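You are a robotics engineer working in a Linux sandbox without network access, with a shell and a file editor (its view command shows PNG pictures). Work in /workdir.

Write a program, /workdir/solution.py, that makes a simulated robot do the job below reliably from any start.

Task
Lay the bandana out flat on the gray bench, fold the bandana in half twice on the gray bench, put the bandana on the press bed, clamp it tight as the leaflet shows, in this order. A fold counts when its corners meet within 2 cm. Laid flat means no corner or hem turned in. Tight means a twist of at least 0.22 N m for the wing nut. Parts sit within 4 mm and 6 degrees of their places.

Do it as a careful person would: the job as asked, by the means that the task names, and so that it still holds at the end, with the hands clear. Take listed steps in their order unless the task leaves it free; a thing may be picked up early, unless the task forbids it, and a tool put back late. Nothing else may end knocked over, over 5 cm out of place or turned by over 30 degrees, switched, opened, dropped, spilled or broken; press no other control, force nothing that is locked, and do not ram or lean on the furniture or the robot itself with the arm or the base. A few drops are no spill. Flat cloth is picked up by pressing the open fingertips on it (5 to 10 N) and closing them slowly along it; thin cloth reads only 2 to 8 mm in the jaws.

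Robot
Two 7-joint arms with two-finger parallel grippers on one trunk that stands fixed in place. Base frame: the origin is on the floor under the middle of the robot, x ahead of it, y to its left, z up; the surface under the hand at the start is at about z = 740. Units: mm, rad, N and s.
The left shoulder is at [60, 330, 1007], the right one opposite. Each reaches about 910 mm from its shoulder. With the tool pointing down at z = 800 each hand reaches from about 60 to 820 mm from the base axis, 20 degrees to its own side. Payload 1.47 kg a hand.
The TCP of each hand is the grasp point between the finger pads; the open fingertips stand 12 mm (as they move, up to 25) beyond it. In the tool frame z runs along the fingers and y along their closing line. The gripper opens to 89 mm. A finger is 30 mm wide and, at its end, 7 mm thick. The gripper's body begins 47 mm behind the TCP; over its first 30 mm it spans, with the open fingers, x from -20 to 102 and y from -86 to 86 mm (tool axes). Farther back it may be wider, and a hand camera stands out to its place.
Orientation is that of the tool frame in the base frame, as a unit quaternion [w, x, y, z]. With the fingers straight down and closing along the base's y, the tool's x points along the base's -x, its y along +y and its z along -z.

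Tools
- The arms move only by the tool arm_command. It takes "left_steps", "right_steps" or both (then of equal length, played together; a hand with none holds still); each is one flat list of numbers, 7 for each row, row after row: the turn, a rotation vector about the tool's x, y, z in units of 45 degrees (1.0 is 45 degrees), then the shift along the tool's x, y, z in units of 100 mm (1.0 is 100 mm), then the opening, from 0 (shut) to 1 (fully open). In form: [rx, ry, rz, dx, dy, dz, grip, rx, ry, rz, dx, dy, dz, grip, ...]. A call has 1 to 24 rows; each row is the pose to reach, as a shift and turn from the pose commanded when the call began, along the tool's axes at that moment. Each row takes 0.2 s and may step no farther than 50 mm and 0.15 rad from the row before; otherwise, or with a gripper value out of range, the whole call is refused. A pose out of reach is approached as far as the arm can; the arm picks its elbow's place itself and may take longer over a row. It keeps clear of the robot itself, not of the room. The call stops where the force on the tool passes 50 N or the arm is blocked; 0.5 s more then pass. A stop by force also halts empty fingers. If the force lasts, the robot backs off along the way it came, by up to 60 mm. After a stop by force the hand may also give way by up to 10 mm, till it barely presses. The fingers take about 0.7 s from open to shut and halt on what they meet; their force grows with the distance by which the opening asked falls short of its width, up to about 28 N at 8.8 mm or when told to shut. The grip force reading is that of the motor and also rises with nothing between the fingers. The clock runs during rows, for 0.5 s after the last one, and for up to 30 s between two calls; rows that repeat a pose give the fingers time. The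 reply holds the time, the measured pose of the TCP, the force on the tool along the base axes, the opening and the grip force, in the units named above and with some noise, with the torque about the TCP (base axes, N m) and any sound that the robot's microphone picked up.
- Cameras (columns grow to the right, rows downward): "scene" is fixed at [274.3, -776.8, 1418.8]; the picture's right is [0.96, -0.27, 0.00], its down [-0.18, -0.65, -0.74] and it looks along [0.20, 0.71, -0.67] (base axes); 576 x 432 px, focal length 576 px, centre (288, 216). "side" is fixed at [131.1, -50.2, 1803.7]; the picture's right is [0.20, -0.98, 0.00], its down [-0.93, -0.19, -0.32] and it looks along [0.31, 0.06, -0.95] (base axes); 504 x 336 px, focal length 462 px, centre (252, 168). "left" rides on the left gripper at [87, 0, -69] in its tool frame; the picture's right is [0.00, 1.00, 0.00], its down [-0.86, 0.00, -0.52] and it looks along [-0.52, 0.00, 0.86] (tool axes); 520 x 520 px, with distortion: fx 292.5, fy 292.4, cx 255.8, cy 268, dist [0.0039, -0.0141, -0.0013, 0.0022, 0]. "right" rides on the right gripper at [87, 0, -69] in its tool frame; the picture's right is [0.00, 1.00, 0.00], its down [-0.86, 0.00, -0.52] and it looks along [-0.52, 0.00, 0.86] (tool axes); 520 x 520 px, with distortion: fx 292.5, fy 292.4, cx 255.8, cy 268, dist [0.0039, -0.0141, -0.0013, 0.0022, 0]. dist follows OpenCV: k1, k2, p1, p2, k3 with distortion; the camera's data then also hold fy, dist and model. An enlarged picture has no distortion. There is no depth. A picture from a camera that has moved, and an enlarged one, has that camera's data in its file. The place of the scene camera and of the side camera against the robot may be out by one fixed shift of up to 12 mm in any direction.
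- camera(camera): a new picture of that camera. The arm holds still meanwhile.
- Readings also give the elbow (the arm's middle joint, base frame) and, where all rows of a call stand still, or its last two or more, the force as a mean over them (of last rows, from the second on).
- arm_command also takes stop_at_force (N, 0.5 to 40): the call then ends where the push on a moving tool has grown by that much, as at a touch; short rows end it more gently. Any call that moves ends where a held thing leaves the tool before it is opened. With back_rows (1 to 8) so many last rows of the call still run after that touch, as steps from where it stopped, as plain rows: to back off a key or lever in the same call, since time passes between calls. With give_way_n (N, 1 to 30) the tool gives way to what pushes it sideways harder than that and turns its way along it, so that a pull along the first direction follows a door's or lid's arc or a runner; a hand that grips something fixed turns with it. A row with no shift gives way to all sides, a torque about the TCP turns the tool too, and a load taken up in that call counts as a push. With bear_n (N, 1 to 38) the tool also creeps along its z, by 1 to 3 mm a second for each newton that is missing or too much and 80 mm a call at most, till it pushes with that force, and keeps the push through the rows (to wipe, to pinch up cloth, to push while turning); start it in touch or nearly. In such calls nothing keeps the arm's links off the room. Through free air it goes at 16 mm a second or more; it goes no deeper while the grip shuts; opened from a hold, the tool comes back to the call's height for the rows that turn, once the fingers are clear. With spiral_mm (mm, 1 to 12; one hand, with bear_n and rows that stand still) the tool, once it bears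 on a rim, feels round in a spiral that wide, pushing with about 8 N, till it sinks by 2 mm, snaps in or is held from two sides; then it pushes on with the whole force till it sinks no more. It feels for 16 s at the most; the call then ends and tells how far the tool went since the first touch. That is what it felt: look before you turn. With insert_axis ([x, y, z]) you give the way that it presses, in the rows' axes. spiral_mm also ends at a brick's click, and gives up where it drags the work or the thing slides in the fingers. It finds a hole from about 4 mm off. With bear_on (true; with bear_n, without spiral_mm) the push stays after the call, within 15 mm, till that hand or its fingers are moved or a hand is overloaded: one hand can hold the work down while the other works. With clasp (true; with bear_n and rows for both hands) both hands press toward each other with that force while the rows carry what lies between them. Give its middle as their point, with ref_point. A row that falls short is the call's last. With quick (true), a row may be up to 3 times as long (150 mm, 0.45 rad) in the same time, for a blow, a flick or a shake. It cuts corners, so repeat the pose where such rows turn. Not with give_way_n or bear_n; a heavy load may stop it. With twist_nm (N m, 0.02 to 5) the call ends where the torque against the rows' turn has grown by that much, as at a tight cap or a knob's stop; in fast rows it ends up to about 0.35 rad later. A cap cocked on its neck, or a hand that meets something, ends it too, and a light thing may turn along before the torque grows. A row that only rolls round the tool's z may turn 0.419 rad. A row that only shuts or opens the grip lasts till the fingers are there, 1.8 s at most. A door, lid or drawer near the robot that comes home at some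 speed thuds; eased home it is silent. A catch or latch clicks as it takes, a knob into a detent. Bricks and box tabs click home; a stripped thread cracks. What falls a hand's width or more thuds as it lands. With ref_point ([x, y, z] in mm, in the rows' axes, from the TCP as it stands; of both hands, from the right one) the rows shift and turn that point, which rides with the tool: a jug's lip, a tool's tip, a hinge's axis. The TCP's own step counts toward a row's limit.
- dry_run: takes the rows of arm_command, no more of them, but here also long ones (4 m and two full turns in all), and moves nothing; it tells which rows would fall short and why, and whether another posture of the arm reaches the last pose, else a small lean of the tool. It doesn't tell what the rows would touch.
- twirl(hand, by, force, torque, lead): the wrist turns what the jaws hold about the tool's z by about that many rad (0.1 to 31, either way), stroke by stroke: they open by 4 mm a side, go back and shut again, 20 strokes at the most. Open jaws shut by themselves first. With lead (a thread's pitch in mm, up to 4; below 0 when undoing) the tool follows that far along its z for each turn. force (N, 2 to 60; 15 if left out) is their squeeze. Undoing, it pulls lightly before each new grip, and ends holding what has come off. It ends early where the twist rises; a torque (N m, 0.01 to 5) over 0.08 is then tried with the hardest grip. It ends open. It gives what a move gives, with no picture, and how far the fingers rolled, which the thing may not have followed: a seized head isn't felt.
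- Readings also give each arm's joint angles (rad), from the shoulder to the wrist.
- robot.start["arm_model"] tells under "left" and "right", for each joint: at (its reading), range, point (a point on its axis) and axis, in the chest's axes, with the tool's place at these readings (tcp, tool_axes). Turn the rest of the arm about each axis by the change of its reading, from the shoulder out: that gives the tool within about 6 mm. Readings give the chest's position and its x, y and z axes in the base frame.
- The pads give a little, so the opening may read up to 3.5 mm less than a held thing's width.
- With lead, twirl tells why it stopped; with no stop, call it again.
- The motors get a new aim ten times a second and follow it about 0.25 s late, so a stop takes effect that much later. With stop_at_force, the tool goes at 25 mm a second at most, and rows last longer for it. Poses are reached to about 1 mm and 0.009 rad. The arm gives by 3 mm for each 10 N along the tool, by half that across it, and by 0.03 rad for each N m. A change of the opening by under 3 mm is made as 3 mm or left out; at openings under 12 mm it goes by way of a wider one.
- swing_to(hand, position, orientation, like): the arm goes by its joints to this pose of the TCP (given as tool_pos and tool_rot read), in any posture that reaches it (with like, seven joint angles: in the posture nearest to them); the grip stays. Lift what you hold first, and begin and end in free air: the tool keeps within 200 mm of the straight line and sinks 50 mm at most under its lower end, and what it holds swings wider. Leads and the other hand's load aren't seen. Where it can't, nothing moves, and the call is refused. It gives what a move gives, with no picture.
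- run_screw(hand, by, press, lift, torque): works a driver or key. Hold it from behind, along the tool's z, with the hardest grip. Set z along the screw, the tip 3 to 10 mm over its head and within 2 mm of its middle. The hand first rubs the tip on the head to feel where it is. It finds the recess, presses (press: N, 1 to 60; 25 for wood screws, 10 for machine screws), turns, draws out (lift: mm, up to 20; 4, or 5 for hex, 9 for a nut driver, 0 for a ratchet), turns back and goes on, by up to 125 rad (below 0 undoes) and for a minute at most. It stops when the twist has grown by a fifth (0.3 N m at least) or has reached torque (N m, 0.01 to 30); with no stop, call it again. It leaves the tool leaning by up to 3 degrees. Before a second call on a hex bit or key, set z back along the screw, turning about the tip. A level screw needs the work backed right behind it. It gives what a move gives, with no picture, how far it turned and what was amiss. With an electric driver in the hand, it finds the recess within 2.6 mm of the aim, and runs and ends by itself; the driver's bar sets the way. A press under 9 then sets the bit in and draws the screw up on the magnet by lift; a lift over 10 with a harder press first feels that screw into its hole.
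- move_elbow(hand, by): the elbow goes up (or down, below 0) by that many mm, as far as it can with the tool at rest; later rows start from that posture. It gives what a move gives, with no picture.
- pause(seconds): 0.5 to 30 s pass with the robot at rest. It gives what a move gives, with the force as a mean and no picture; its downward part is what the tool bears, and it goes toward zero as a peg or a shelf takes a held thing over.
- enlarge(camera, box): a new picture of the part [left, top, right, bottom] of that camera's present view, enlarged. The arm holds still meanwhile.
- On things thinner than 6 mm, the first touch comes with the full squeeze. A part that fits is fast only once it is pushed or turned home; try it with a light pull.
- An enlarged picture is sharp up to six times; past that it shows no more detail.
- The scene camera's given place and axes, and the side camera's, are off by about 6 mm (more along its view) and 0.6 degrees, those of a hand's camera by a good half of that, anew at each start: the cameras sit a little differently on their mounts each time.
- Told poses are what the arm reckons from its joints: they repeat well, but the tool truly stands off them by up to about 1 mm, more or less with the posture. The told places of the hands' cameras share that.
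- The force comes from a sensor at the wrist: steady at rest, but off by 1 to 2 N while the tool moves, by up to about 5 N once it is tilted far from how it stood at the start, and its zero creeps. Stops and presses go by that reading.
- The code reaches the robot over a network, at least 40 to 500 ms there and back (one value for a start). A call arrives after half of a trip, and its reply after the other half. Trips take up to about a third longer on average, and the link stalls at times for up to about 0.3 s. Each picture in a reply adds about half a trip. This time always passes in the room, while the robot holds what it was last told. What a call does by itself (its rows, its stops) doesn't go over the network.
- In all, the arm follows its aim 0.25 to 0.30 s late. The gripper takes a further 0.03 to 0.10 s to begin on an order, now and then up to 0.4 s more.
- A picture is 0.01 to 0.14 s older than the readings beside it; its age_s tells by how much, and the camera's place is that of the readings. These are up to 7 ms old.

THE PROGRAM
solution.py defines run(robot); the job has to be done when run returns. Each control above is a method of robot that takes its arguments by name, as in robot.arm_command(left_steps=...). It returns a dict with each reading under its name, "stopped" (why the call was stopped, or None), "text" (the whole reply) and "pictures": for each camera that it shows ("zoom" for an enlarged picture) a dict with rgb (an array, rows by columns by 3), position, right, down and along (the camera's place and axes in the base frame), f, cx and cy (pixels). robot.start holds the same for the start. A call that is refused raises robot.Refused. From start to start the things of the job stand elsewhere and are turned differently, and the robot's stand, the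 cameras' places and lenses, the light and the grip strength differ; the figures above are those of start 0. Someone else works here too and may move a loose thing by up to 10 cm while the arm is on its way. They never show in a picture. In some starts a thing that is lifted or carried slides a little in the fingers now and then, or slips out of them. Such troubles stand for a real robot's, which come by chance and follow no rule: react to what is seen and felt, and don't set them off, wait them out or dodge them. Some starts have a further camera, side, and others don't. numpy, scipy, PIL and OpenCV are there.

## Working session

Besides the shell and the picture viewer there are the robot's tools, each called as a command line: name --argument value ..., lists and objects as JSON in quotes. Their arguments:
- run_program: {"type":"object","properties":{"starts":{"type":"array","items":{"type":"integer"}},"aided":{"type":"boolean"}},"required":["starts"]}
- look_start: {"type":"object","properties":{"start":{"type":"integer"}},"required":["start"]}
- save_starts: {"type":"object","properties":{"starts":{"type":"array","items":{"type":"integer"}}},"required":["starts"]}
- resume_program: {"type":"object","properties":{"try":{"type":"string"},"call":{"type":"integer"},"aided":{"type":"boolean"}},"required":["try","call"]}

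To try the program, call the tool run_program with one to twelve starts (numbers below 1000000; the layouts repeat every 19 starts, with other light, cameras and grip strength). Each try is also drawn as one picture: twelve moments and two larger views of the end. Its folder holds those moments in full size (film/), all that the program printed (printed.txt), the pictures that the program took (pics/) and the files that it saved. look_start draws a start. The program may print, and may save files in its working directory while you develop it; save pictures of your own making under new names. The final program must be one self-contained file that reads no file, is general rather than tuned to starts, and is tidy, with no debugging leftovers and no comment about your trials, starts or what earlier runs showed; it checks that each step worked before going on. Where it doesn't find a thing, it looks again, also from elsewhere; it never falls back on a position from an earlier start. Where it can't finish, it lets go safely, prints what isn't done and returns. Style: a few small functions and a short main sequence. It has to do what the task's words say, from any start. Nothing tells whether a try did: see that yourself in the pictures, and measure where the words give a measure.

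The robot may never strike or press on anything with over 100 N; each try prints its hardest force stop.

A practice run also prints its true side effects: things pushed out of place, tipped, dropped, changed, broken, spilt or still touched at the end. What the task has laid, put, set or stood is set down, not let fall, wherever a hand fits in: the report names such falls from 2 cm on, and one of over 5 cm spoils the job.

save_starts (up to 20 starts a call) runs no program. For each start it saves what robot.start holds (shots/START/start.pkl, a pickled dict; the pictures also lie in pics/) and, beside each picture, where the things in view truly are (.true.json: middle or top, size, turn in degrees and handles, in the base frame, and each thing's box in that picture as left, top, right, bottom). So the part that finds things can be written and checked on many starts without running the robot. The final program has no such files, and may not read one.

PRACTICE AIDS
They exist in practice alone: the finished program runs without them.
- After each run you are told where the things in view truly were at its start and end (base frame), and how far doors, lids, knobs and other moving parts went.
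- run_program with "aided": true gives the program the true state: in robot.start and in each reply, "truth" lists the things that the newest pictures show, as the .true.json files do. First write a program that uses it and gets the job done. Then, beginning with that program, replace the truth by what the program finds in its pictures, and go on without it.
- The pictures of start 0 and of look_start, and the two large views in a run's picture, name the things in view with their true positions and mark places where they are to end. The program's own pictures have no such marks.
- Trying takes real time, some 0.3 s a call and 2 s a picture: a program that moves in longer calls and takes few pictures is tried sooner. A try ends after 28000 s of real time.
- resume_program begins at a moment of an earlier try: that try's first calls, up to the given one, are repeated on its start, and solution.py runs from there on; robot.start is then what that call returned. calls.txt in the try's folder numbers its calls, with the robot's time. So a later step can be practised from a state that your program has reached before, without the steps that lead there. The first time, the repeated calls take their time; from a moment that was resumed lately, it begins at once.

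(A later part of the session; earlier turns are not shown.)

View /workdir/v/a.png

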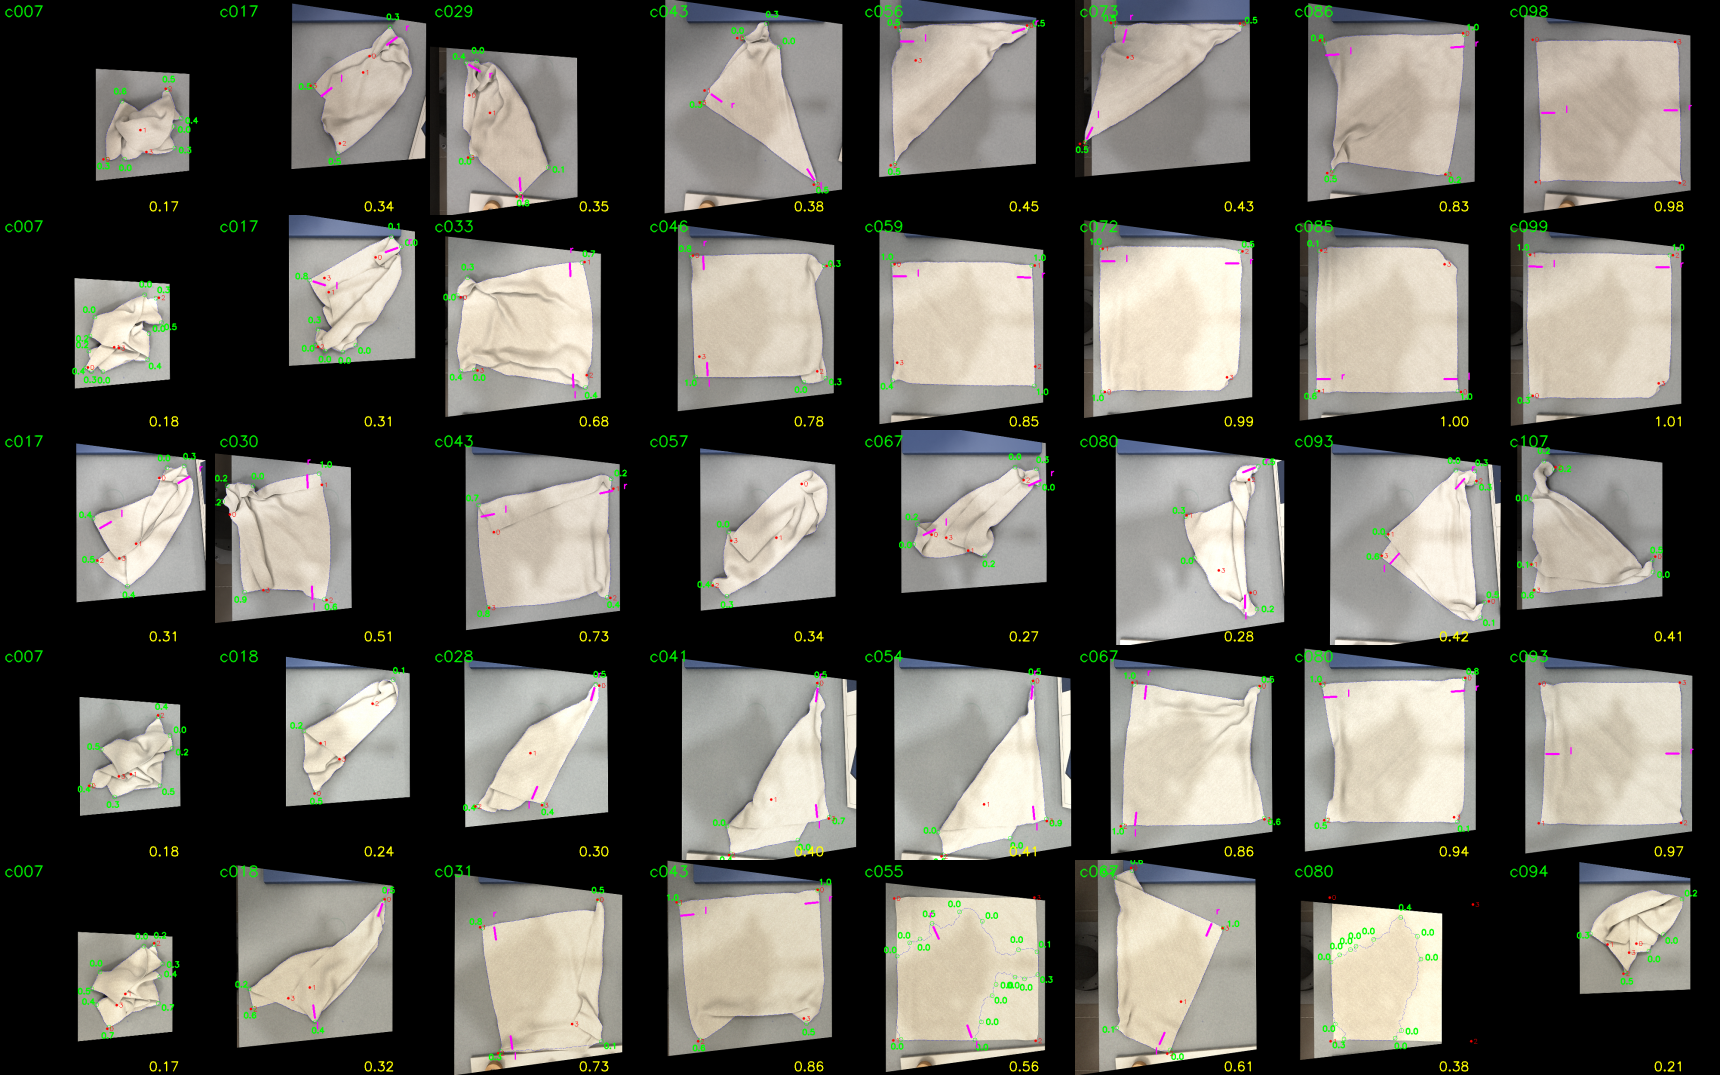

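```bash
cd /workdir && ls && cat src/a_base.py
```

```text
__pycache__
e.py
e_full.py
fake.py
kin.py
ld.py
lib0.py
mk.sh
mont.py
off1.py
pics
runs
shots
show.sh
solution.py
src
start0
sum.sh
t1.py
tr.py
v
import cv2
import numpy as np
from scipy.spatial.transform import Rotation

BENCH = 740.0
TIP = 25.0                      # shut fingertips beyond the TCP
WIDE = 89.0
HANDS = ('left', 'right')
SIDE = {'left': 1, 'right': -1}
UP = np.array([0.0, 0.0, 1.0])
LENS = np.array([87.0, 0.0, -69.0 - TIP])


class Trouble(Exception):
    """A step did not work out."""


# ---------------------------------------------------------------- geometry

def norm(v):
    return float(np.linalg.norm(v))


def unit(v):
    return np.asarray(v, float) / max(norm(v), 1e-9)


def heading(v):
    return float(np.degrees(np.arctan2(v[1], v[0])))


def way(deg):
    return np.array([np.cos(np.radians(deg)), np.sin(np.radians(deg))])


def nearest(angle, ref, period=180):
    return ref + (angle - ref + period / 2) % period - period / 2


def pose(xy, z, yaw, grip, tilt=0.0, roll=0.0):
    """Place of the shut fingertips. Yaw 0 has the camera toward the robot, tilt below 0 raises it."""
    return np.array([xy[0], xy[1], z, yaw, tilt, roll, grip], float)


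def axes(p):
    return Rotation.from_euler('ZYX', [p[3], -p[4], p[5]], degrees=True).as_matrix() @ np.diag([-1.0, 1.0, -1.0])


def but(p, dz=0.0, **values):
    p = np.array(p, float)
    for name, value in values.items():
        p[{'xy': slice(0, 2), 'xyz': slice(0, 3), 'z': 2, 'yaw': 3, 'tilt': 4, 'roll': 5, 'grip': 6}[name]] = value
    p[2] += dz
    return p


def view_pose(xy, height, yaw, grip=WIDE, tilt=-13.0):
    """The pose whose camera stands that high over a point of the bench."""
    p = pose(xy, BENCH + height, yaw, grip, tilt)
    p[:3] -= axes(p) @ LENS
    return p


# ---------------------------------------------------------------- the arms

class Chain:
    """Kinematics of one arm."""

    def __init__(self, model, chest):
        self.at, self.range = np.array(model['at']), np.array(model['range'])
        self.points, self.tcp = np.array(model['point']) + chest, np.array(model['tcp']) + chest
        self.axes = np.array([unit(a) for a in model['axis']])
        self.tool = Rotation.from_matrix(np.array(model['tool_axes']).T).as_matrix()
        self.tcp, self.shoulder = self.tcp + TIP * self.tool[:, 2], self.points[0]

    def forward(self, q):
        rot, shift, points, axs = np.eye(3), np.zeros(3), [], []
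        for axis, point, angle in zip(self.axes, self.points, q - self.at):
            points.append(rot @ point + shift)
            axs.append(rot @ axis)
            step = cv2.Rodrigues(axis * angle)[0]
            shift, rot = shift + rot @ (point - step @ point), rot @ step
        return rot @ self.tcp + shift, rot @ self.tool, np.array(points), np.array(axs)

    def posture(self, p):
        """Joint angles with the elbow up for a pose, or None."""
        goal, weight = axes(p), np.array([1, 1, 0.05, 1, 1, 1, 1])
        q = np.array([np.radians(heading(p[:3] - 250 * goal[:, 2] - self.points[0])) * self.axes[0][2], 0.3, 0, 2, 0, 0.85, 0])
        _, rot, _, axs = self.forward(q)
        q[6] = cv2.Rodrigues(goal @ rot.T)[0].ravel() @ axs[6]
        for _ in range(30):
            pos, rot, points, axs = self.forward(q)
            error = np.r_[(p[:3] - pos) / 300, cv2.Rodrigues(goal @ rot.T)[0].ravel()]
            if norm(error) < 2e-3:
                return q
            jac = np.vstack([np.cross(axs, pos - points).T / 300, axs.T]) * weight
            dq = weight * (jac.T @ np.linalg.solve(jac @ jac.T + 1e-3 * np.eye(6), error))
            q = q + dq * min(1, 0.5 / abs(dq).max())
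            q[6] = nearest(q[6], 0, 2 * np.pi)
            q[:6] = np.clip(q[:6], self.range[:6, 0] + 0.05, self.range[:6, 1] - 0.05)
        return None

    def stretch(self, p):
        """Distance from the shoulder to the wrist."""
        along = axes(p)[:, 2]
        arm = p[:3] - (247 + TIP) * along - self.shoulder
        return norm(arm - 76 * unit(arm - (arm @ along) * along))

    def leaning(self, p):
        """The pose, leant just enough to come within reach."""
        out = heading(p[:3] - self.shoulder) - p[3]
        sign = 1 if self.stretch(p) > 400 else -1
        for lean in range(0, 48, 2):
            leant = p + sign * lean * np.r_[0, 0, 0, 0, way(out), 0]
            if 158 < self.stretch(leant) < 632:
                break
        return leant

    def body(self, p):
        """Balls that cover the arm and the hand, as middles and radii."""
        q = self.posture(p)
        if q is None:
            raise Trouble('a pose is out of reach')
        points, rot = self.forward(q)[2], axes(p)
        links = [(points[3], points[4], 55), (points[4], points[6], 50), (points[6], p[:3] - 110 * rot[:, 2], 55),
                 (p[:3] - 110 * rot[:, 2], p[:3] - 20 * rot[:, 2], 35), (p[:3] - 130 * rot[:, 2], p[:3] + rot @ (LENS + [10, 0, -10]), 30)]
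        return np.array([np.r_[a + (b - a) * k, radius] for a, b, radius in links for k in np.linspace(0, 1, 6)])


class Arms:
    """Moves the hands through poses and keeps their readings."""

    def __init__(self, robot):
        self.robot = robot
        chest = np.array(robot.start['chest position'])
        self.chain = {h: Chain(robot.start['arm_model'][h], chest) for h in HANDS}
        self.at = {h: pose((0, 0), 0, 180 * SIDE[h], WIDE) for h in HANDS}
        self.rot, self.width, self.force, self.torque = {}, {}, {}, {}
        self.take(robot.start)

    def take(self, reply):
        for h in HANDS:
            w, x, y, z = reply[h + '_tool_rot']
            self.rot[h] = Rotation.from_quat([x, y, z, w]).as_matrix()
            yaw, pitch, roll = Rotation.from_matrix(self.rot[h] @ np.diag([-1.0, 1.0, -1.0])).as_euler('ZYX', degrees=True)
            self.at[h] = but(self.at[h], xyz=reply[h + '_tool_pos'] + TIP * self.rot[h][:, 2], yaw=nearest(yaw, self.at[h][3], 360), tilt=-pitch, roll=roll)
            self.width[h] = reply[h + '_width']
            self.force[h], self.torque[h] = np.array(reply[h + '_wrist_force']), np.array(reply[h + '_torque'])
        self.reply = reply
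        return reply

    def row(self, h, p):
        turn = Rotation.from_matrix(self.rot[h].T @ axes(p)).as_rotvec() / (np.pi / 4)
        shift = self.rot[h].T @ (p[:3] - TIP * axes(p)[:, 2] - self.at[h][:3]) + [0, 0, TIP]
        return [*map(float, turn), *map(float, shift / 100), float(np.clip(p[6] / WIDE, 0, 1))]

    def play(self, rows, **options):
        """Runs rows, each a dict of poses by hand; tells whether they all ran."""
        while rows:
            count = next((i for i, row in enumerate(rows[:24]) if any(abs(p[3] - self.at[h][3]) > 165 for h, p in row.items())), 24)
            part, rows = rows[:count], rows[count:]
            steps = {h + '_steps': [v for row in part for v in self.row(h, row[h])] for h in part[0]}
            reply = self.robot.arm_command(**steps, **options)
            for h, p in part[-1].items():
                self.at[h] = p.copy()
            self.take(reply)
            if reply['stopped']:
                return False
            if 'bear_n' not in options and any(norm(self.at[h][:3] - p[:3]) > 25 or abs(self.at[h][3] - p[3]) > 12 for h, p in part[-1].items()):
                raise Trouble('a hand fell short of its goal')
        return True

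    def travel(self, *legs, step=38.0, turn=6.5, **options):
        """Moves along straight legs, each a dict of poses by hand."""
        now, rows = {h: self.at[h] for leg in legs for h in leg}, []
        for leg in legs:
            goal = {**now, **leg}
            count = int(np.ceil(max(1, *(max(norm((goal[h] - p)[:3]) / step, abs(goal[h] - p)[3:6].sum() / turn) for h, p in now.items()))))
            rows += [{h: but(p + (goal[h] - p) * i / count, grip=goal[h][6]) for h, p in now.items()} for i in range(1, count + 1)]
            now = goal
        return self.play([{h: self.chain[h].leaning(p) for h, p in row.items()} for row in rows], **options)

    def go(self, h, *poses, **options):
        return self.travel(*({h: p} for p in poses), **options)

    def swing(self, h, p):
        """Goes by the joints to a pose, in the posture with the elbow up."""
        x, y, z, w = map(float, Rotation.from_matrix(axes(p)).as_quat())
        like = self.chain[h].posture(p)
        if like is None:
            raise Trouble('a pose is out of reach')
        reply = self.robot.swing_to(hand=h, position=list(map(float, p[:3] - TIP * axes(p)[:, 2])), orientation=[w, x, y, z], like=list(map(float, like)))
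        self.at[h] = but(p, grip=self.at[h][6])
        self.take(reply)

    def gap(self, poses):
        """Clearance between the two arms in these poses."""
        a, b = (self.chain[h].body(self.chain[h].leaning(poses.get(h, self.at[h]))) for h in HANDS)
        return (np.linalg.norm(a[:, None, :3] - b[None, :, :3], axis=2) - a[:, None, 3] - b[None, :, 3]).min()

    def yaw_range(self, h, xy):
        middle = heading(np.asarray(xy)[:2] - self.chain[h].points[0][:2]) + 180 * SIDE[h]
        return middle - 160, middle + 160

    def picture(self, h, box=(0, 0, 520, 520)):
        return Picture(self.robot.enlarge(camera=h, box=[int(v) for v in box])['pictures']['zoom'])

    def close_up(self, h, points, margin=6):
        """An enlarged picture that takes in these points."""
        seen = (np.asarray(points) - self.at[h][:3]) @ self.rot[h] - LENS
        pixels = 292 * np.c_[seen[:, 1], seen @ [-0.856, 0, -0.517]] / (seen @ [-0.517, 0, 0.856])[:, None] + [256, 268]
        half = np.clip(np.ptp(pixels, axis=0).max() / 2 + margin, 44, 260)
        middle = np.clip((pixels.min(0) + pixels.max(0)) / 2, half, 520 - half)
        return self.picture(h, np.r_[middle - half, middle + half])


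# ---------------------------------------------------------------- pictures

class Picture:
    """A picture with its camera's place."""

    def __init__(self, data):
        self.rgb, self.place = data['rgb'], np.array(data['position'], float)
        self.rot = np.array([data['right'], data['down'], data['along']], float)
        self.lens = np.array([[data['f'], 0, data['cx'] - 0.5], [0, data['f'], data['cy'] - 0.5], [0, 0, 1]])

    def pixel(self, points):
        seen = (np.asarray(points) - self.place) @ (self.lens @ self.rot).T
        return seen[..., :2] / seen[..., 2:]

    def ray(self, pixel):
        return unit(np.linalg.solve(self.lens @ self.rot, [pixel[0], pixel[1], 1.0]))

    def on_level(self, pixel, z):
        ray = self.ray(pixel)
        return (self.place + ray * (z - self.place[2]) / ray[2])[:2]


class Plan:
    """A picture redrawn to scale on a level plane; columns run along x, rows along y."""

    def __init__(self, picture, middle, half, z=BENCH, scale=1.0):
        self.picture, self.z, self.scale = picture, z, scale
        self.origin = np.asarray(middle, float)[:2] - half
        size = np.int32(np.ones(2) * half * 2 * scale)
        warp = picture.lens @ picture.rot @ np.c_[np.eye(3)[:, :2] / scale, np.r_[self.origin, z] - picture.place]
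        flags = cv2.INTER_CUBIC | cv2.WARP_INVERSE_MAP
        self.rgb = cv2.warpPerspective(picture.rgb, warp, tuple(size), flags=flags).astype(np.float32)
        self.seen = cv2.warpPerspective(np.ones(picture.rgb.shape[:2], np.uint8), warp, tuple(size), flags=cv2.WARP_INVERSE_MAP) > 0
        smooth = cv2.GaussianBlur(self.rgb, (0, 0), 1.0) + 3
        self.warmth, self.light = np.log(smooth[..., 0] / smooth[..., 2]), smooth.mean(axis=2)
        self.grid = self.xy(np.stack(np.meshgrid(np.arange(size[0]), np.arange(size[1])), axis=-1))

    def xy(self, pixels):
        return np.asarray(pixels, float) / self.scale + self.origin

    def index(self, xy):
        cols, rows = np.int32(np.round((np.asarray(xy)[..., :2] - self.origin) * self.scale)).T
        return np.clip(rows, 0, self.seen.shape[0] - 1), np.clip(cols, 0, self.seen.shape[1] - 1)

    def outlines(self, mask):
        found = cv2.findContours(mask.astype(np.uint8), cv2.RETR_EXTERNAL, cv2.CHAIN_APPROX_NONE)[0]
        return sorted((self.xy(c[:, 0]) for c in found), key=area, reverse=True)

    def fill(self, outline):
        return cv2.fillPoly(np.zeros(self.seen.shape, np.uint8), [np.int32(np.round((outline - self.origin) * self.scale))], 1) > 0


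def area(outline):
    return cv2.contourArea(np.float32(outline))


def morph(mask, kind, size):
    return cv2.morphologyEx(mask.astype(np.uint8), kind, cv2.getStructuringElement(cv2.MORPH_ELLIPSE, (size, size))) > 0


def box_of(outline):
    """Middle, length, width and heading of the smallest box round an outline."""
    middle, (a, b), angle = cv2.minAreaRect(np.float32(outline))
    return np.array(middle), max(a, b), min(a, b), angle if a >= b else angle + 90
```

```bash
cd /workdir && cat src/c_cloth.py
```

```text
# ---------------------------------------------------------------- seeing the cloth

CLOTH = 330.0


def find_press(arms):
    for spot in ((480, -235), (440, -50), (400, -450)):
        arms.go('right', view_pose(spot, 490, -180))
        plan = Plan(arms.picture('right'), spot, 420, BENCH + 16)
        lit = plan.seen & (plan.light > 0.3 * np.percentile(plan.light[plan.seen], 80))
        for outline in plan.outlines(morph(lit & (plan.warmth < np.median(plan.warmth[lit]) - 0.25), cv2.MORPH_OPEN, 5)):
            middle, length, width, angle = box_of(outline)
            if abs(length - 320) < 25 and abs(width - 230) < 25:
                return middle, nearest(angle, 0)
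    raise Trouble('the press is not to be seen')


def cloth_mask(plan, region, bench):
    """What is warmer and lighter than the bare bench in a region, or glares."""
    bare = region & plan.seen & (plan.rgb[..., 0] < 240) & (abs(plan.warmth - bench) < 0.05)
    lighter = np.log(plan.light / np.median(plan.light[bare]))
    warm = (plan.warmth - np.median(plan.warmth[bare]) + 0.17 * np.maximum(lighter, -0.2) > 0.062) & (lighter > -0.6)
    return morph(plan.seen & (warm | (plan.rgb[..., 0] > 248)), cv2.MORPH_OPEN, 3)


class Yard:
    """The free part of the bench beside the press, where the cloth is worked."""

    def __init__(self, arms, press):
        self.arms, self.press = arms, press
        self.middle = np.array([np.clip(press[0] - 15, 430, 510), press[1] + 310])
        self.taken = None

    def rest(self, h):
        return pose(self.middle + [-40, 310 * SIDE[h]], 960, 270 * SIDE[h], WIDE)

    def has_room(self, h, p):
        """Whether the hand reaches a pose upright and keeps off the press's studs."""
        studs = (np.array([[x, 0, 0] for x in (-140, 140)]) + np.r_[self.press - p[:2], 0]) @ axes(p)
        return abs(self.arms.chain[h].leaning(p)[4:6]).max() < 7 and not ((abs(studs[:, 0] - 42) < 82) & (abs(studs[:, 1]) < 85)).any()

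    def survey(self, plan, others, light):
        """Notes what else is cloth-coloured, and how far the free bench goes toward the robot and away from it."""
        self.taken = morph(morph(others, cv2.MORPH_CLOSE, 15), cv2.MORPH_DILATE, 9)
        strip, x = abs(plan.grid[:, 0, 1] - self.middle[1]) < 170, plan.grid[0, :, 0]
        free = ((plan.light[strip] > 0.5 * light).mean(axis=0) > 0.5) & (self.taken[strip].sum(axis=0) < 10)
        self.edge = max(x[~free & (x < self.middle[0] - 150)], default=x[0])
        self.near = max(self.edge + 10, 240)
        self.far = min([*x[~free & (x > self.middle[0] + 150)] - 4, self.near + 440, 700])
        log('free', self.edge, self.near, self.far, self.press)

    def look(self):
        """The cloth's outline."""
        arms = self.arms
        arms.travel({'left': view_pose(self.middle, 520, 180), 'right': self.rest('right')})
        plan = Plan(arms.picture('left'), self.middle, 320)
        inner = (abs(plan.grid - self.middle) < 185).all(axis=2) & plan.seen
        if self.taken is None:
            self.bench = np.percentile(plan.warmth[inner & (plan.rgb[..., 0] < 240)], 20)
            mask = cloth_mask(plan, inner, self.bench)
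            outline = max(plan.outlines(mask), key=lambda o: (plan.fill(o) & inner).sum())
            self.survey(plan, mask & ~plan.fill(outline), np.median(plan.light[inner]))
        free = ~self.taken & (plan.grid[..., 0] > self.edge + 5) & (abs(plan.grid - self.middle) < [260, 200]).all(axis=2)
        outline = max(plan.outlines(cloth_mask(plan, free, self.bench) & ~self.taken), key=lambda o: (plan.fill(o) & inner).sum())
        near = morph(plan.fill(outline), cv2.MORPH_DILATE, 13) & ~self.taken
        plan = Plan(arms.close_up('left', np.c_[outline, np.full(len(outline), BENCH)], 14), self.middle, 320)
        self.plan = plan
        return even(plan.outlines(cloth_mask(plan, free & ~near, self.bench) & near)[0])


def even(outline):
    """An outline smoothed, anticlockwise, with a point every millimetre."""
    if cv2.contourArea(np.float32(outline), True) < 0:
        outline = outline[::-1]
    ring = np.mean([np.roll(outline, k, axis=0) for k in range(-2, 3)], axis=0)
    ring = np.vstack([ring, ring[:1]])
    run = np.r_[0, np.cumsum(np.linalg.norm(np.diff(ring, axis=0), axis=1))]
    return np.stack([np.interp(np.arange(0, run[-1]), run, ring[:, k]) for k in (0, 1)], axis=1)


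class Corner:
    """A pointed place of an outline, rated by how much it looks like one of the cloth's own corners."""

    def __init__(self, outline, i):
        arms = [outline[(i + s * np.arange(len(outline) // 2)) % len(outline)] for s in (1, -1)]
        self.edges = [unit(a[18:26].mean(0) - a[4:10].mean(0)) for a in arms]
        bases = [a[4:26].mean(0) for a in arms]
        self.angle = np.degrees(np.arccos(np.clip(self.edges[0] @ self.edges[1], -1, 1)))
        self.inward = unit(self.edges[0] + self.edges[1])
        self.xy, self.index = outline[i], i
        try:
            tip = bases[0] + self.edges[0] * np.linalg.solve(np.c_[self.edges[0], -self.edges[1]], bases[1] - bases[0])[0]
        except np.linalg.LinAlgError:
            tip = self.xy - 50 * self.inward
        self.blunt = norm(tip - self.xy) * np.sin(np.radians(self.angle / 2))
        self.straight = [straight_length(a) for a in arms]
        square = fade(abs(self.angle - 90), 7, 25) * fade(self.blunt, 2, 6) * (1 - 0.7 * fade(min(self.straight), 25, 80))
        self.score = max(square, 0.5 * fade(self.angle, 65, 100))


def fade(value, full, none):
    return float(np.clip((none - value) / (none - full), 0, 1))


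def straight_length(points):
    for n in range(15, len(points), 5):
        part = points[4:n] - points[4]
        along = unit(part[-1])
        if abs(part @ [along[1], -along[0]]).max() > 1.5 + 0.025 * n:
            return n - 5
    return len(points)


def corners_of(outline):
    ahead, back = np.roll(outline, -12, axis=0) - outline, outline - np.roll(outline, 12, axis=0)
    bend = np.degrees(np.arctan2(back[:, 0] * ahead[:, 1] - back[:, 1] * ahead[:, 0], (back * ahead).sum(1)))
    peak = np.max([np.roll(bend, k) for k in range(-12, 13)], axis=0)
    return sorted((Corner(outline, i) for i in np.flatnonzero((bend == peak) & (bend > 42))), key=lambda c: -c.score)


# ---------------------------------------------------------------- handling the cloth

def yaws_along(arms, h, xy, direction):
    """The yaws along a direction that the wrist can take at a place."""
    low, high = arms.yaw_range(h, xy)
    return [y for y in nearest(direction, (low + high) / 2) + np.array([-180, 0, 180]) if low < y < high]


def pinch(arms, goals, centre):
    """Presses open fingertips on the cloth and shuts them along it; tells whether all these hands hold it."""
    arms.travel({h: but(p, z=BENCH + 110) for h, p in goals.items()}, {h: but(p, z=BENCH + 18) for h, p in goals.items()})
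    for attempt in range(4):
        arms.travel({h: but(p, z=BENCH + 1) for h, p in goals.items()}, stop_at_force=8)
        arms.play([{h: but(arms.at[h], grip=p[6] * k) for h, p in goals.items()} for k in np.linspace(1, 0, 7)], bear_n=6 + attempt)
        log('PINCH', attempt, [(round(p[6]), arms.width[h]) for h, p in goals.items()])
        goals = {h: but(p, xy=p[:2] + 6 * unit(centre - p[:2]), grip=p[6] + 10) for h, p in goals.items() if h not in holding(arms, goals)}
        if not goals:
            return True
        arms.travel({h: but(arms.at[h], dz=15) for h in goals}, *3 * [{h: but(p, z=arms.at[h][2] + 15) for h, p in goals.items()}])
    return False


def holding(arms, hands):
    return [h for h in hands if arms.width[h] > 0.9]


def let_go(arms, hands, grip=30.0):
    opened = {h: but(arms.at[h], grip=grip) for h in hands}
    arms.travel(opened, opened, opened, {h: but(p, z=max(p[2], BENCH + 130)) for h, p in opened.items()})


def shake(arms, poses):
    arms.travel(*({h: but(p, xy=p[:2] + [dx, 0], dz=dz) for h, p in poses.items()} for dx, dz in ((45, 15), (-45, 0), (45, 15), (-45, 0), (0, 0))),
                step=130, turn=15, quick=True)


def trail(yard, h):
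    """Hangs the cloth from the hand that holds it and lays it out lengthwise."""
    arms, mirror, yaw = yard.arms, np.array([1, SIDE[h]]), 135 * SIDE[h]
    start, end = yard.middle + mirror * [-140, 140], yard.middle + mirror * [135, -125]
    top = pose(start + mirror * [25, -25], BENCH + 440, yaw, 0)
    arms.go(h, but(arms.at[h], dz=60), top, step=45)
    shake(arms, {h: top})
    arms.go(h, top, but(top, xy=start, dz=-10), pose(start + mirror * [45, -45], BENCH + 365, yaw, 0), pose(end, BENCH + 8, yaw, 0), step=35)
    let_go(arms, [h])


def drag_out(yard, outline, corners):
    arms = yard.arms
    for c in sorted(corners, key=lambda c: -norm(c.xy - outline.mean(0)) - 20 * c.score):
        xy = c.xy + 24 * c.inward
        grips = [pose(xy, BENCH, y, 44) for y in yaws_along(arms, 'left', xy, heading(c.inward))]
        for grip in sorted(grips, key=lambda p: abs(p[3] - 200)):
            if yard.has_room('left', grip):
                return trail(yard, 'left') if pinch(arms, {'left': grip}, outline.mean(0)) else let_go(arms, ['left'])


def side_by_side(middle, span, direction, z, yaws):
    return {h: pose(middle + SIDE[h] * span / 2 * way(direction), z, yaws[h], 0) for h in HANDS}


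def grips_for(yard, places, ridges, opening=44):
    """Poses for pinching two places at once, with the most room between the arms; None if there is too little."""
    arms, options = yard.arms, []
    for order in ((0, 1), (1, 0)):
        direction = nearest(heading(places[order[0]] - places[order[1]]), 90, 360)
        if not -25 < direction < 205:
            continue
        choices = [[pose(places[k], BENCH, y, opening) for y in yaws_along(arms, h, places[k], ridges[k])
                    if abs(y - direction + 90 - 180 * SIDE[h]) < 160] for h, k in zip(HANDS, order)]
        for left, right in ((a, b) for a in choices[0] for b in choices[1]):
            if yard.has_room('left', left) and yard.has_room('right', right):
                grips = {'left': left, 'right': right}
                outward = (way(right[3]) - way(left[3])) @ unit(left[:2] - right[:2])
                options.append((min(arms.gap(grips), 60) + 10 * outward, arms.gap(grips), grips))
    options = [o for o in options if o[1] > 5]
    return max(options, key=lambda o: o[0])[2] if options else None


def spread(yard, grips, centre):
    """Pinches two places, pulls the cloth taut between them and lays it down."""
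    arms = yard.arms
    if not pinch(arms, grips, centre):
        return let_go(arms, HANDS)
    line = grips['left'][:2] - grips['right'][:2]
    middle, span, direction = (grips['left'][:2] + grips['right'][:2]) / 2, norm(line), nearest(heading(line), 90, 360)
    ahead = np.array([1 if (middle - centre) @ way(direction - 90) > -15 else -1, 0])
    yaws = {h: min((90 * SIDE[h], 270 * SIDE[h]), key=lambda y: abs(y - 90 - grips[h][3] + direction)) for h in HANDS}
    hang, high = yard.middle - 60 * ahead, BENCH + 365
    legs = [side_by_side(middle + (hang - middle) * k, span - 15, direction + (90 - direction) * k, BENCH + 60 + (high - BENCH - 60) * k,
                         {h: grips[h][3] + (yaws[h] - grips[h][3]) * k for h in HANDS}) for k in (0, 0.33, 0.67, 1)]
    log('gaps', [round(arms.gap(l)) for l in legs], yaws, ahead)
    arms.travel(*legs)
    arms.travel(side_by_side(hang, 430, 90, high, yaws), stop_at_force=1.5)
    span = norm(arms.at['left'][:2] - arms.at['right'][:2]) - 4
    log('span', span)
    shake(arms, side_by_side(hang, span - 8, 90, high, yaws))
    held = holding(arms, HANDS)
    if len(held) < 2:
        arms.travel({h: yard.rest(h) for h in HANDS if h not in held})
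        return held and trail(yard, held[0])
    lay_down(yard, span, yaws, ahead[0])


def lay_down(yard, span, yaws, sign):
    """Draws the hanging cloth out over the bench, away from the robot or toward it, and smooths the pinches out."""
    arms, skew = yard.arms, np.degrees(np.arccos(min(1, 340 / span)))
    first = max(yard.edge - 50, 205) if sign > 0 else yard.far
    length = abs((yard.far if sign > 0 else yard.near) - first) - 32 - span / 2 * np.sin(np.radians(skew))

    def at(x, z, grip=0.0):
        poses = side_by_side(np.array([first + sign * x, yard.middle[1]]), span, 90 - skew * np.clip(x / length * 1.3 - 0.3, 0, 1), BENCH + z, yaws)
        return {h: but(p, grip=grip) for h, p in poses.items()}
    high = min(330, length + 20)
    arms.travel(at(0, high), at(0, high - 15), at(0, high - 30), at(20, high - 70), at(high - 110, 65), at(length - 27, 22), at(length - 45, 3), step=28)
    z = np.mean([arms.at[h][2] for h in HANDS]) - BENCH
    arms.play([at(length - 45 + 45 * k, z, 50 * k) for k in np.linspace(0, 1, 7)], bear_n=3)
    arms.travel({h: but(arms.at[h], dz=130) for h in HANDS})


def is_flat(outline):
    middle, length, width, angle = box_of(outline)
    tips = [middle + a * length / 2 * way(angle) + b * width / 2 * way(angle + 90) for a in (-1, 1) for b in (-1, 1)]
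    missing = max(np.linalg.norm(outline - tip, axis=1).min() for tip in tips)
    log('box %.0f %.0f area %.3f miss %.0f' % (length, width, area(outline) / CLOTH ** 2, missing))
    return area(outline) > 0.96 * CLOTH ** 2 and missing < 18


def pairs_of(outline, corners, held):
    """Pairs of corners to lift the cloth by, each with how much the edge between them looks like a hem; the best first."""
    found = []
    for a, b in ((a, b) for a in corners for b in corners if norm(a.xy - b.xy) > 215):
        length, along = norm(b.xy - a.xy), unit(b.xy - a.xy)
        edge = outline[np.arange(a.index, a.index + (b.index - a.index) % len(outline)) % len(outline)]
        bulge = np.percentile(abs((edge - a.xy) @ [along[1], -along[0]]), 85)
        hem = fade(bulge, 3, 40) * fade(length, CLOTH + 12, CLOTH + 60) * (1 - 0.6 * fade(length, CLOTH - 80, CLOTH - 15))
        again = all(min(norm(c.xy - xy) for xy in held) < 55 for c in (a, b))
        score = hem * (0.6 + a.score + b.score) + 0.2 * fade(abs(length - CLOTH), 30, 150) * (0.5 + a.score + b.score) + 0.1 * abs(along[1])
        found.append((score * (0.5 if again else 1), hem, a, b))
    return sorted(found, key=lambda f: -f[0])


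def pair_grips(yard, hem, a, b):
    along = unit(b.xy - a.xy)
    inside = np.array([-along[1], along[0]])
    places, ridges = [], []
    for c, s in ((a, 1), (b, -1)):
        square = hem > 0.2 and c.angle > 70
        places.append(c.xy + (17 * s * along + 28 * inside if square else 24 * c.inward))
        ridges.append(heading(along if square or c.angle > 100 else c.inward))
    return grips_for(yard, places, ridges)


def lay_flat(yard):
    arms, areas = yard.arms, []
    for attempt in range(8):
        held = [arms.at[h][:2] for h in HANDS]
        outline = yard.look()
        corners = corners_of(outline)
        if is_flat(outline):
            show_cloth(yard, outline, corners)
            return outline
        areas.append(area(outline) / CLOTH ** 2)
        stuck = len(areas) > 3 and max(areas[-3:]) < min(max(areas[:-3]) + 0.02, 0.7)
        pairs = pairs_of(outline, corners, held) if areas[-1] > 0.24 and not stuck else []
        log('pairs', [(round(float(s), 2), round(h, 2), a.xy.round().tolist(), b.xy.round().tolist()) for s, h, a, b in pairs[:3]])
        grips = next(filter(None, (pair_grips(yard, *pair[1:]) for pair in pairs)), None)
        show_cloth(yard, outline, corners, grips)
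        if grips:
            spread(yard, grips, outline.mean(0))
        else:
            areas = []
            drag_out(yard, outline, corners)
    outline = yard.look(); show_cloth(yard, outline, corners_of(outline)); is_flat(outline)
    return outline


def fold(yard, outline, direction, single=False):
    """Lifts the cloth by its middle line, so that the halves hang together, and lays it down again."""
    arms = yard.arms
    middle, _, _, angle = box_of(outline)
    along = way(nearest(angle, direction, 90))
    low, high = np.percentile((outline - middle) @ along, [12, 88])
    across = np.array([-along[1], along[0]])
    middle = middle + along * (low + high) / 2 + across * np.mean(np.percentile((outline - middle) @ across, [10, 90]) * 0)
    grips = grips_for(yard, [middle + s * ((high - low) / 2 - 21) * along for s in (-1, 1)], 2 * [heading(along)], 48)
    show_cloth(yard, outline, (), grips)
    line = grips['left'][:2] - grips['right'][:2]
    direction, span = nearest(heading(line), 90, 360), norm(line)
    if single:
        grips, span = {'right': but(grips['right'], xy=middle, grip=56)}, 0
    if not pinch(arms, grips, middle):
        raise Trouble('no grip')
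    square = 90 * round(direction / 90)
    ahead = way(90 - square if square != 180 else -90)

    def at(x, z, lean, grip=0.0):
        poses = side_by_side(yard.middle + x * ahead, span, square, BENCH + z, {h: grips.get(h, grips['right'])[3] + square - direction for h in HANDS})
        return {h: but(poses[h], grip=grip, roll=lean * np.sign(way(poses[h][3] - 90) @ ahead)) for h in grips}
    arms.travel({h: but(arms.at[h], z=BENCH + 190, grip=0) for h in grips}, at(-150, 185, 0), at(-150, 180, 10), at(-150, 170, 20), step=25)
    log('held', [arms.width[h] for h in grips]); arms.picture('right')
    arms.travel(at(-130, 148, 25), at(-35, 50, 25), at(30, 18, 25), at(70, 9, 25), at(70, 9, 25), at(70, 9, 25, 24), at(70, 9, 25, 24), at(70, 9, 25, 24), at(100, 65, 25, 24), at(100, 130, 0, 24), step=28)
```

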